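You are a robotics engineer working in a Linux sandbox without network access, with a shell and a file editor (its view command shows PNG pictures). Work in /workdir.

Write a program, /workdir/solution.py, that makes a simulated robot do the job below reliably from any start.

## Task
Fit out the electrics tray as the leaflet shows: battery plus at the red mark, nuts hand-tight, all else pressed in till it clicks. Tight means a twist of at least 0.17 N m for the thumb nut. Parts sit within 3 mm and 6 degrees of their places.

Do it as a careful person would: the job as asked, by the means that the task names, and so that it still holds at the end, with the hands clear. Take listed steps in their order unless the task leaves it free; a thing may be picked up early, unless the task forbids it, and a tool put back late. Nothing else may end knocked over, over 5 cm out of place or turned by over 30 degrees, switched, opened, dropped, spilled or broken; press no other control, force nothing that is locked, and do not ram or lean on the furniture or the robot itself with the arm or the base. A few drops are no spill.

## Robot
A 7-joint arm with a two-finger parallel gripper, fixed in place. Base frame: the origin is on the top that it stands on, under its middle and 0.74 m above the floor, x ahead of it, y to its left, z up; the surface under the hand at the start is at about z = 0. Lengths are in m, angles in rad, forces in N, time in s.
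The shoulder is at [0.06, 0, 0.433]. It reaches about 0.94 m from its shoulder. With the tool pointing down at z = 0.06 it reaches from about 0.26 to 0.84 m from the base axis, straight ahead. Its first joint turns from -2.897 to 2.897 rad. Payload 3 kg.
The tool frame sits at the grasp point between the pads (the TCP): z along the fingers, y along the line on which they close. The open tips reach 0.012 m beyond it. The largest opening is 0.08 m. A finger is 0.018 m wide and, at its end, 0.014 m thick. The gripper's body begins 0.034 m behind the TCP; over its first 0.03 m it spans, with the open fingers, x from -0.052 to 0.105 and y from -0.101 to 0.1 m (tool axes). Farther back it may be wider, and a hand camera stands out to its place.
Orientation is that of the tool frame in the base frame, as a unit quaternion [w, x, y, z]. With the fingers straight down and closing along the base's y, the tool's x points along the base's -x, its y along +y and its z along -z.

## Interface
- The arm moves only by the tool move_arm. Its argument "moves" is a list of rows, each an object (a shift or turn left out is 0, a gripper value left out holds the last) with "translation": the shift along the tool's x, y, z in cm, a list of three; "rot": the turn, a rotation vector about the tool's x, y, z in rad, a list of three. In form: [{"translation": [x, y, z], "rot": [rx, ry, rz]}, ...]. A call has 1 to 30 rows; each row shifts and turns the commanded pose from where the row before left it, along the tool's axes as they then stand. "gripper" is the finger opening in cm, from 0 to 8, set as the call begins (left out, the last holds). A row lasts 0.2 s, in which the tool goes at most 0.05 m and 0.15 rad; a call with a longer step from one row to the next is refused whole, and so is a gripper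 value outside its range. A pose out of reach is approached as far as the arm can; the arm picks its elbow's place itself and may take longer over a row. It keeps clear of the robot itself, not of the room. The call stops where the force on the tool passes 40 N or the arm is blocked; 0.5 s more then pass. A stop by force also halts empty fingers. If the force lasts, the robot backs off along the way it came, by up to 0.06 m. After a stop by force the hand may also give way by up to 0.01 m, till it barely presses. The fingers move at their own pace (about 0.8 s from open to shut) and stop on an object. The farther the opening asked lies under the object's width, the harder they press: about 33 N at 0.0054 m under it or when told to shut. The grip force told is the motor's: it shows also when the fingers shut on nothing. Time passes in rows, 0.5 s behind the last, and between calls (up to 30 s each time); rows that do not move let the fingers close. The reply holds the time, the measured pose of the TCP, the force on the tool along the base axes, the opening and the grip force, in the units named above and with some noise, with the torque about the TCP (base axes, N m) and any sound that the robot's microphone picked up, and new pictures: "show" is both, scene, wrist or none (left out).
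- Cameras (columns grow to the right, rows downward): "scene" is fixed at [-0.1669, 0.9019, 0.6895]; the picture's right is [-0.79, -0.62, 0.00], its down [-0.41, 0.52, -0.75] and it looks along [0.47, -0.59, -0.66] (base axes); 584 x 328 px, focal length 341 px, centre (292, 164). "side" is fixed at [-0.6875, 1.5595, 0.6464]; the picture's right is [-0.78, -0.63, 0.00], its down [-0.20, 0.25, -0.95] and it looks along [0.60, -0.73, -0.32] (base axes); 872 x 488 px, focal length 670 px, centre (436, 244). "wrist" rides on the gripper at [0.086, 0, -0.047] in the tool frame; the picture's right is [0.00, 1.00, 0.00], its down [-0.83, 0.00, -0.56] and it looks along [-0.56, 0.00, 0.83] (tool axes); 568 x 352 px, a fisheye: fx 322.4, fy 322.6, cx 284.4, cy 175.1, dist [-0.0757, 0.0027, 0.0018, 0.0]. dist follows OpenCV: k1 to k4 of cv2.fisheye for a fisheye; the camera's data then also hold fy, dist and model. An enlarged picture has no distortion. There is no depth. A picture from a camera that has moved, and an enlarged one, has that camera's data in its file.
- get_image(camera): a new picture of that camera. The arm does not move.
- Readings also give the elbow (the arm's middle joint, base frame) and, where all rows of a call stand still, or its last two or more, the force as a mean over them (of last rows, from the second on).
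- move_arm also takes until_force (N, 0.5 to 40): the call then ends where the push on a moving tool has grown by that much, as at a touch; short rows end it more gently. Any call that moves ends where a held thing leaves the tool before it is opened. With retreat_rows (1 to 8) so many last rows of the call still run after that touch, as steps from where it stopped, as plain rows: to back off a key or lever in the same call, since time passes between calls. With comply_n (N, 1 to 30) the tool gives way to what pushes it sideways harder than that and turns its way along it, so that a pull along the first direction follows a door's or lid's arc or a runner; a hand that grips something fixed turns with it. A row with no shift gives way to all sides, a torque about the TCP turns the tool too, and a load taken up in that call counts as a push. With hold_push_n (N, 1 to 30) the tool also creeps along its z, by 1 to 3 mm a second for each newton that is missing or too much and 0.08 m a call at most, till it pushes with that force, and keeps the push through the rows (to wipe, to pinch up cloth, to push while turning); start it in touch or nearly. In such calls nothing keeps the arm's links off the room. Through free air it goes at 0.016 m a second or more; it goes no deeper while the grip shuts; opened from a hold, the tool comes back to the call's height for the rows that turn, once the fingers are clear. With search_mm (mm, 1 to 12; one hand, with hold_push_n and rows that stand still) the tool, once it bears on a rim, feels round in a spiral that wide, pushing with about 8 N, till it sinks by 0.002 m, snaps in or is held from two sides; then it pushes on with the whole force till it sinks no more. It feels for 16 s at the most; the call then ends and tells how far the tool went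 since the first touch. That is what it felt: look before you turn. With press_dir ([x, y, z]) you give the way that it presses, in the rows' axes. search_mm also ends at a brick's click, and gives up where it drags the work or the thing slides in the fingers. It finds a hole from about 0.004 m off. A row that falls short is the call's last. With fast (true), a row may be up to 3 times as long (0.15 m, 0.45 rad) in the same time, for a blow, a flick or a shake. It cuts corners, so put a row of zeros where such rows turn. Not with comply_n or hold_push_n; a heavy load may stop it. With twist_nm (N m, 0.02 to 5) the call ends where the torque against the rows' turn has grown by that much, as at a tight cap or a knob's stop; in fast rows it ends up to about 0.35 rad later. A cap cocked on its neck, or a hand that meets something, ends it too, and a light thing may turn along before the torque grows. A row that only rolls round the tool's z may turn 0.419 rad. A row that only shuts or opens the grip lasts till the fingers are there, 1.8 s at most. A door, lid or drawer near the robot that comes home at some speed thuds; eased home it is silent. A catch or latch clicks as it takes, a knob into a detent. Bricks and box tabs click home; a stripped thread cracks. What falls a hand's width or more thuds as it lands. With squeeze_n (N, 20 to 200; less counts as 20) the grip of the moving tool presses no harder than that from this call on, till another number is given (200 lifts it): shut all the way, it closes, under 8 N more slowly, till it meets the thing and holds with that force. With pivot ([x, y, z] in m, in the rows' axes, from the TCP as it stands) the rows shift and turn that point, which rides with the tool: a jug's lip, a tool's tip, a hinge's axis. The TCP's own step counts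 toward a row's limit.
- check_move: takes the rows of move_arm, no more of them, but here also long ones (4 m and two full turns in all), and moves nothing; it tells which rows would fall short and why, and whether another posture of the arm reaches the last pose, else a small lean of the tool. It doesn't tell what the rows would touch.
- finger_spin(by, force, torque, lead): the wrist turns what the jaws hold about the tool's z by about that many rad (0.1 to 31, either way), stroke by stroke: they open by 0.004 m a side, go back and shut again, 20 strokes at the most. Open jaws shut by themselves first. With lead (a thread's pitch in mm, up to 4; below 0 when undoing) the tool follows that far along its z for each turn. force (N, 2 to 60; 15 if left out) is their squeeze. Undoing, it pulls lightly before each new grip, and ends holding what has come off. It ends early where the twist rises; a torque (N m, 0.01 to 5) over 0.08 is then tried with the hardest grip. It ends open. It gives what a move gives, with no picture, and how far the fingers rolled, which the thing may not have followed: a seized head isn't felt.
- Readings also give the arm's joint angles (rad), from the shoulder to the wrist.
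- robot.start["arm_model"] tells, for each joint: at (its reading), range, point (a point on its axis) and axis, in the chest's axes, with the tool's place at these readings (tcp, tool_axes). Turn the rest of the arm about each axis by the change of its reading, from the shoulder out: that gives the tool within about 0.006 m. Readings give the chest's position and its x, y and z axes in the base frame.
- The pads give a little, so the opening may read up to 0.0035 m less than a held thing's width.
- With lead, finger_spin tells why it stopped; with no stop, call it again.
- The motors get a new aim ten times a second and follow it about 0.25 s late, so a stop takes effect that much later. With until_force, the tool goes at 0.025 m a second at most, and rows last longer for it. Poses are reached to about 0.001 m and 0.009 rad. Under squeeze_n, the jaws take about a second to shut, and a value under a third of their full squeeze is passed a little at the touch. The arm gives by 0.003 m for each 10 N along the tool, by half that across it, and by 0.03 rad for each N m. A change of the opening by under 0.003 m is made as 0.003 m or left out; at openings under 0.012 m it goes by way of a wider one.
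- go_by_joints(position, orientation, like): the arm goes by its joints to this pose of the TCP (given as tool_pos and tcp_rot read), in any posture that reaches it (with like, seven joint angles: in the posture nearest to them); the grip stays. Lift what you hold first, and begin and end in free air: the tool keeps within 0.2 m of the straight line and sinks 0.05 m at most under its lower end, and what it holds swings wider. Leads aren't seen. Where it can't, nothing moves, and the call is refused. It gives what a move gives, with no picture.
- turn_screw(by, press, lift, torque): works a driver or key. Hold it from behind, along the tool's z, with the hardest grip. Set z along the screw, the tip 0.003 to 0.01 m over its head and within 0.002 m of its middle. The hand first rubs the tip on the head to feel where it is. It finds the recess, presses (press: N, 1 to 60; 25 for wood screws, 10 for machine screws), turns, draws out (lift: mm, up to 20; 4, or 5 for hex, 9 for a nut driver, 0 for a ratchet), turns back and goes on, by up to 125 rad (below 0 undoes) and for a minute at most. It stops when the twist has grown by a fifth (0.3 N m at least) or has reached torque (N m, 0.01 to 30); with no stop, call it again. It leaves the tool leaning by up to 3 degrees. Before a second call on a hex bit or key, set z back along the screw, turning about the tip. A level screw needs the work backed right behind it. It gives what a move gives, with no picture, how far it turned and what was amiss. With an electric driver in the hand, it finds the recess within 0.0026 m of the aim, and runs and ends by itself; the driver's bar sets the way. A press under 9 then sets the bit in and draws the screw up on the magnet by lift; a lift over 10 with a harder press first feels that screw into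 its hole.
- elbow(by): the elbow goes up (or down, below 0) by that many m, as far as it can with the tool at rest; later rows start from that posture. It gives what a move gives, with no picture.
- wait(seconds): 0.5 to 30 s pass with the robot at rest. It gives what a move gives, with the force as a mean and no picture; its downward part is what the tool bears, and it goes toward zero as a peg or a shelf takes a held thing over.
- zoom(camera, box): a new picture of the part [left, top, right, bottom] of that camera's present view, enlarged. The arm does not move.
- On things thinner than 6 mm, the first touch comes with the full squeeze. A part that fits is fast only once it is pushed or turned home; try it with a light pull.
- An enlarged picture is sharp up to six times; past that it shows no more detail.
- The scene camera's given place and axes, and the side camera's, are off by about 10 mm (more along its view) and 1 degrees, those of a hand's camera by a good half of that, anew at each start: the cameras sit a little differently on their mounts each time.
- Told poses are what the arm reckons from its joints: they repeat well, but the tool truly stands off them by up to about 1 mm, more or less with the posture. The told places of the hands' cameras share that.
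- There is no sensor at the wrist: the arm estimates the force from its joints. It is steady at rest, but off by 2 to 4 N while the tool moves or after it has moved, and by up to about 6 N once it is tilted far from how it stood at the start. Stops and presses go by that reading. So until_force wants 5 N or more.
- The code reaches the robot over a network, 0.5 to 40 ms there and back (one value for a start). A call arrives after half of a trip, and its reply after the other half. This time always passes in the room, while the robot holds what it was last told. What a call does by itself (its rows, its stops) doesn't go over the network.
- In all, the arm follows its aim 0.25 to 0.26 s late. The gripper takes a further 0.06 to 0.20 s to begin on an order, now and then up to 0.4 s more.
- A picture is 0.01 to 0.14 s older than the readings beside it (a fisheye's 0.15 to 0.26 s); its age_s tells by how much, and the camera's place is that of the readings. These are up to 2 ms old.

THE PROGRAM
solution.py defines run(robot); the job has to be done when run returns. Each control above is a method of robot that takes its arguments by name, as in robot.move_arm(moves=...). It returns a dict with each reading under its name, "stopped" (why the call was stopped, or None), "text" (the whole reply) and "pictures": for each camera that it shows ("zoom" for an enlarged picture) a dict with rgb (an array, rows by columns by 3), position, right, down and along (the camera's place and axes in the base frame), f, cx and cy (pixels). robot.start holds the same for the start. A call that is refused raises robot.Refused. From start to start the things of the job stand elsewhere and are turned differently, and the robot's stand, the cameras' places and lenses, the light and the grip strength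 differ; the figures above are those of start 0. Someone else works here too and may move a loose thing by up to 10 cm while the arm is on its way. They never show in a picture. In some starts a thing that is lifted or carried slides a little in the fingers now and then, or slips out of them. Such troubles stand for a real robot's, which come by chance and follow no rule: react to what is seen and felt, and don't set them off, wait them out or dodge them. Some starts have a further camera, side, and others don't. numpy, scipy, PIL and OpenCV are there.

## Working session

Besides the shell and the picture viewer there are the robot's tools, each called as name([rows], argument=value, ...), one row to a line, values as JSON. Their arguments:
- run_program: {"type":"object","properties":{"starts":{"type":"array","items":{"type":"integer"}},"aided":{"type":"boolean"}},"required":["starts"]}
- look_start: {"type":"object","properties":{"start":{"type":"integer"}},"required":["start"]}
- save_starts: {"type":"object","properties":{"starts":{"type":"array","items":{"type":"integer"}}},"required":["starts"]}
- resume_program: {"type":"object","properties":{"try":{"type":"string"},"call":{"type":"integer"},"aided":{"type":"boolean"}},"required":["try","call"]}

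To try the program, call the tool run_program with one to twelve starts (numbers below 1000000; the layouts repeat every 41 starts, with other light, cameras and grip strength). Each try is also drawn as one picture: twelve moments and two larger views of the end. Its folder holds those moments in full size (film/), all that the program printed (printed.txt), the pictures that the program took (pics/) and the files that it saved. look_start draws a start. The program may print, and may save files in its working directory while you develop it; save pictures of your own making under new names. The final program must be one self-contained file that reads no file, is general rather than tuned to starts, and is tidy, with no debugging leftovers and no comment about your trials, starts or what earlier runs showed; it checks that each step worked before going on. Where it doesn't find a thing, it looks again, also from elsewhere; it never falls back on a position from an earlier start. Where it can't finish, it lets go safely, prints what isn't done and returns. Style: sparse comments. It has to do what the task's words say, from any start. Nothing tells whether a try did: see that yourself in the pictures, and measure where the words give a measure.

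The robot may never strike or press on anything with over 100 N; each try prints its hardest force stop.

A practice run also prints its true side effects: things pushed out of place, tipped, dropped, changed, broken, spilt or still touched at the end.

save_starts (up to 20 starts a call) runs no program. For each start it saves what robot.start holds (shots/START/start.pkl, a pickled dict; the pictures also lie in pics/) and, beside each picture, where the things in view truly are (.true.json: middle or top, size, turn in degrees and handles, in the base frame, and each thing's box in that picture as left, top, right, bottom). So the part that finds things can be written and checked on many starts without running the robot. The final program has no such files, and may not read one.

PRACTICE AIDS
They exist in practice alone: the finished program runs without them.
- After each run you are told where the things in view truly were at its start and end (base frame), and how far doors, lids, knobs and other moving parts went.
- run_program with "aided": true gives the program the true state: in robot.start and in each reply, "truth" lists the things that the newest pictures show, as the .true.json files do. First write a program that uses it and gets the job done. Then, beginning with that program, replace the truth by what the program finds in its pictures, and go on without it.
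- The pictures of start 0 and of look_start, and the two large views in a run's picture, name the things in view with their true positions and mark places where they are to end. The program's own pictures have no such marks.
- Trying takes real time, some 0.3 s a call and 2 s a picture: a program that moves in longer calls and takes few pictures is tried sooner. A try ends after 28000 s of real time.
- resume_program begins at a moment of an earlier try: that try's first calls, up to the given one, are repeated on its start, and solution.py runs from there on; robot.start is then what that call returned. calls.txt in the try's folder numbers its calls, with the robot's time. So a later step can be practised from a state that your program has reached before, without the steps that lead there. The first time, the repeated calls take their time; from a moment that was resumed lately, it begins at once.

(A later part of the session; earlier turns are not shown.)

View /tmp/e4.png

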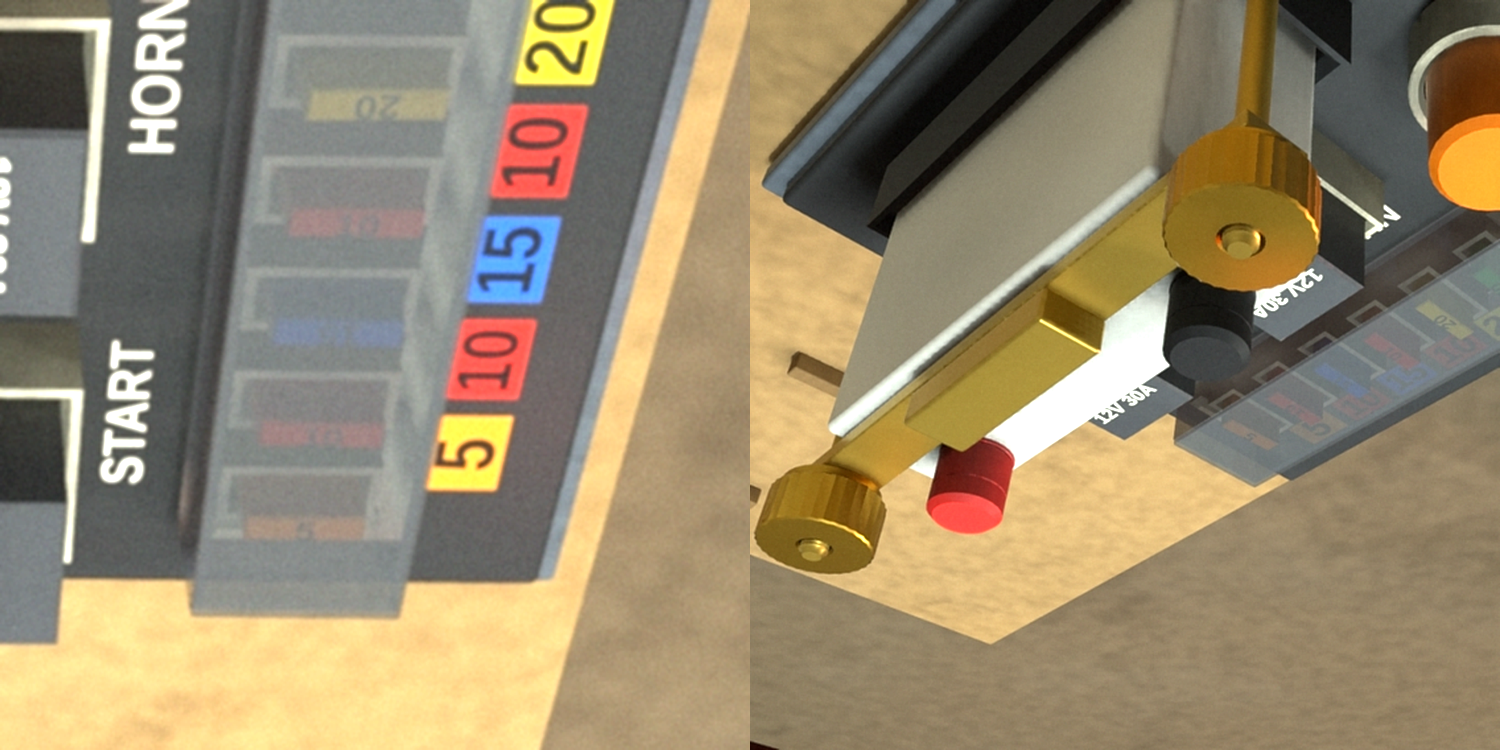

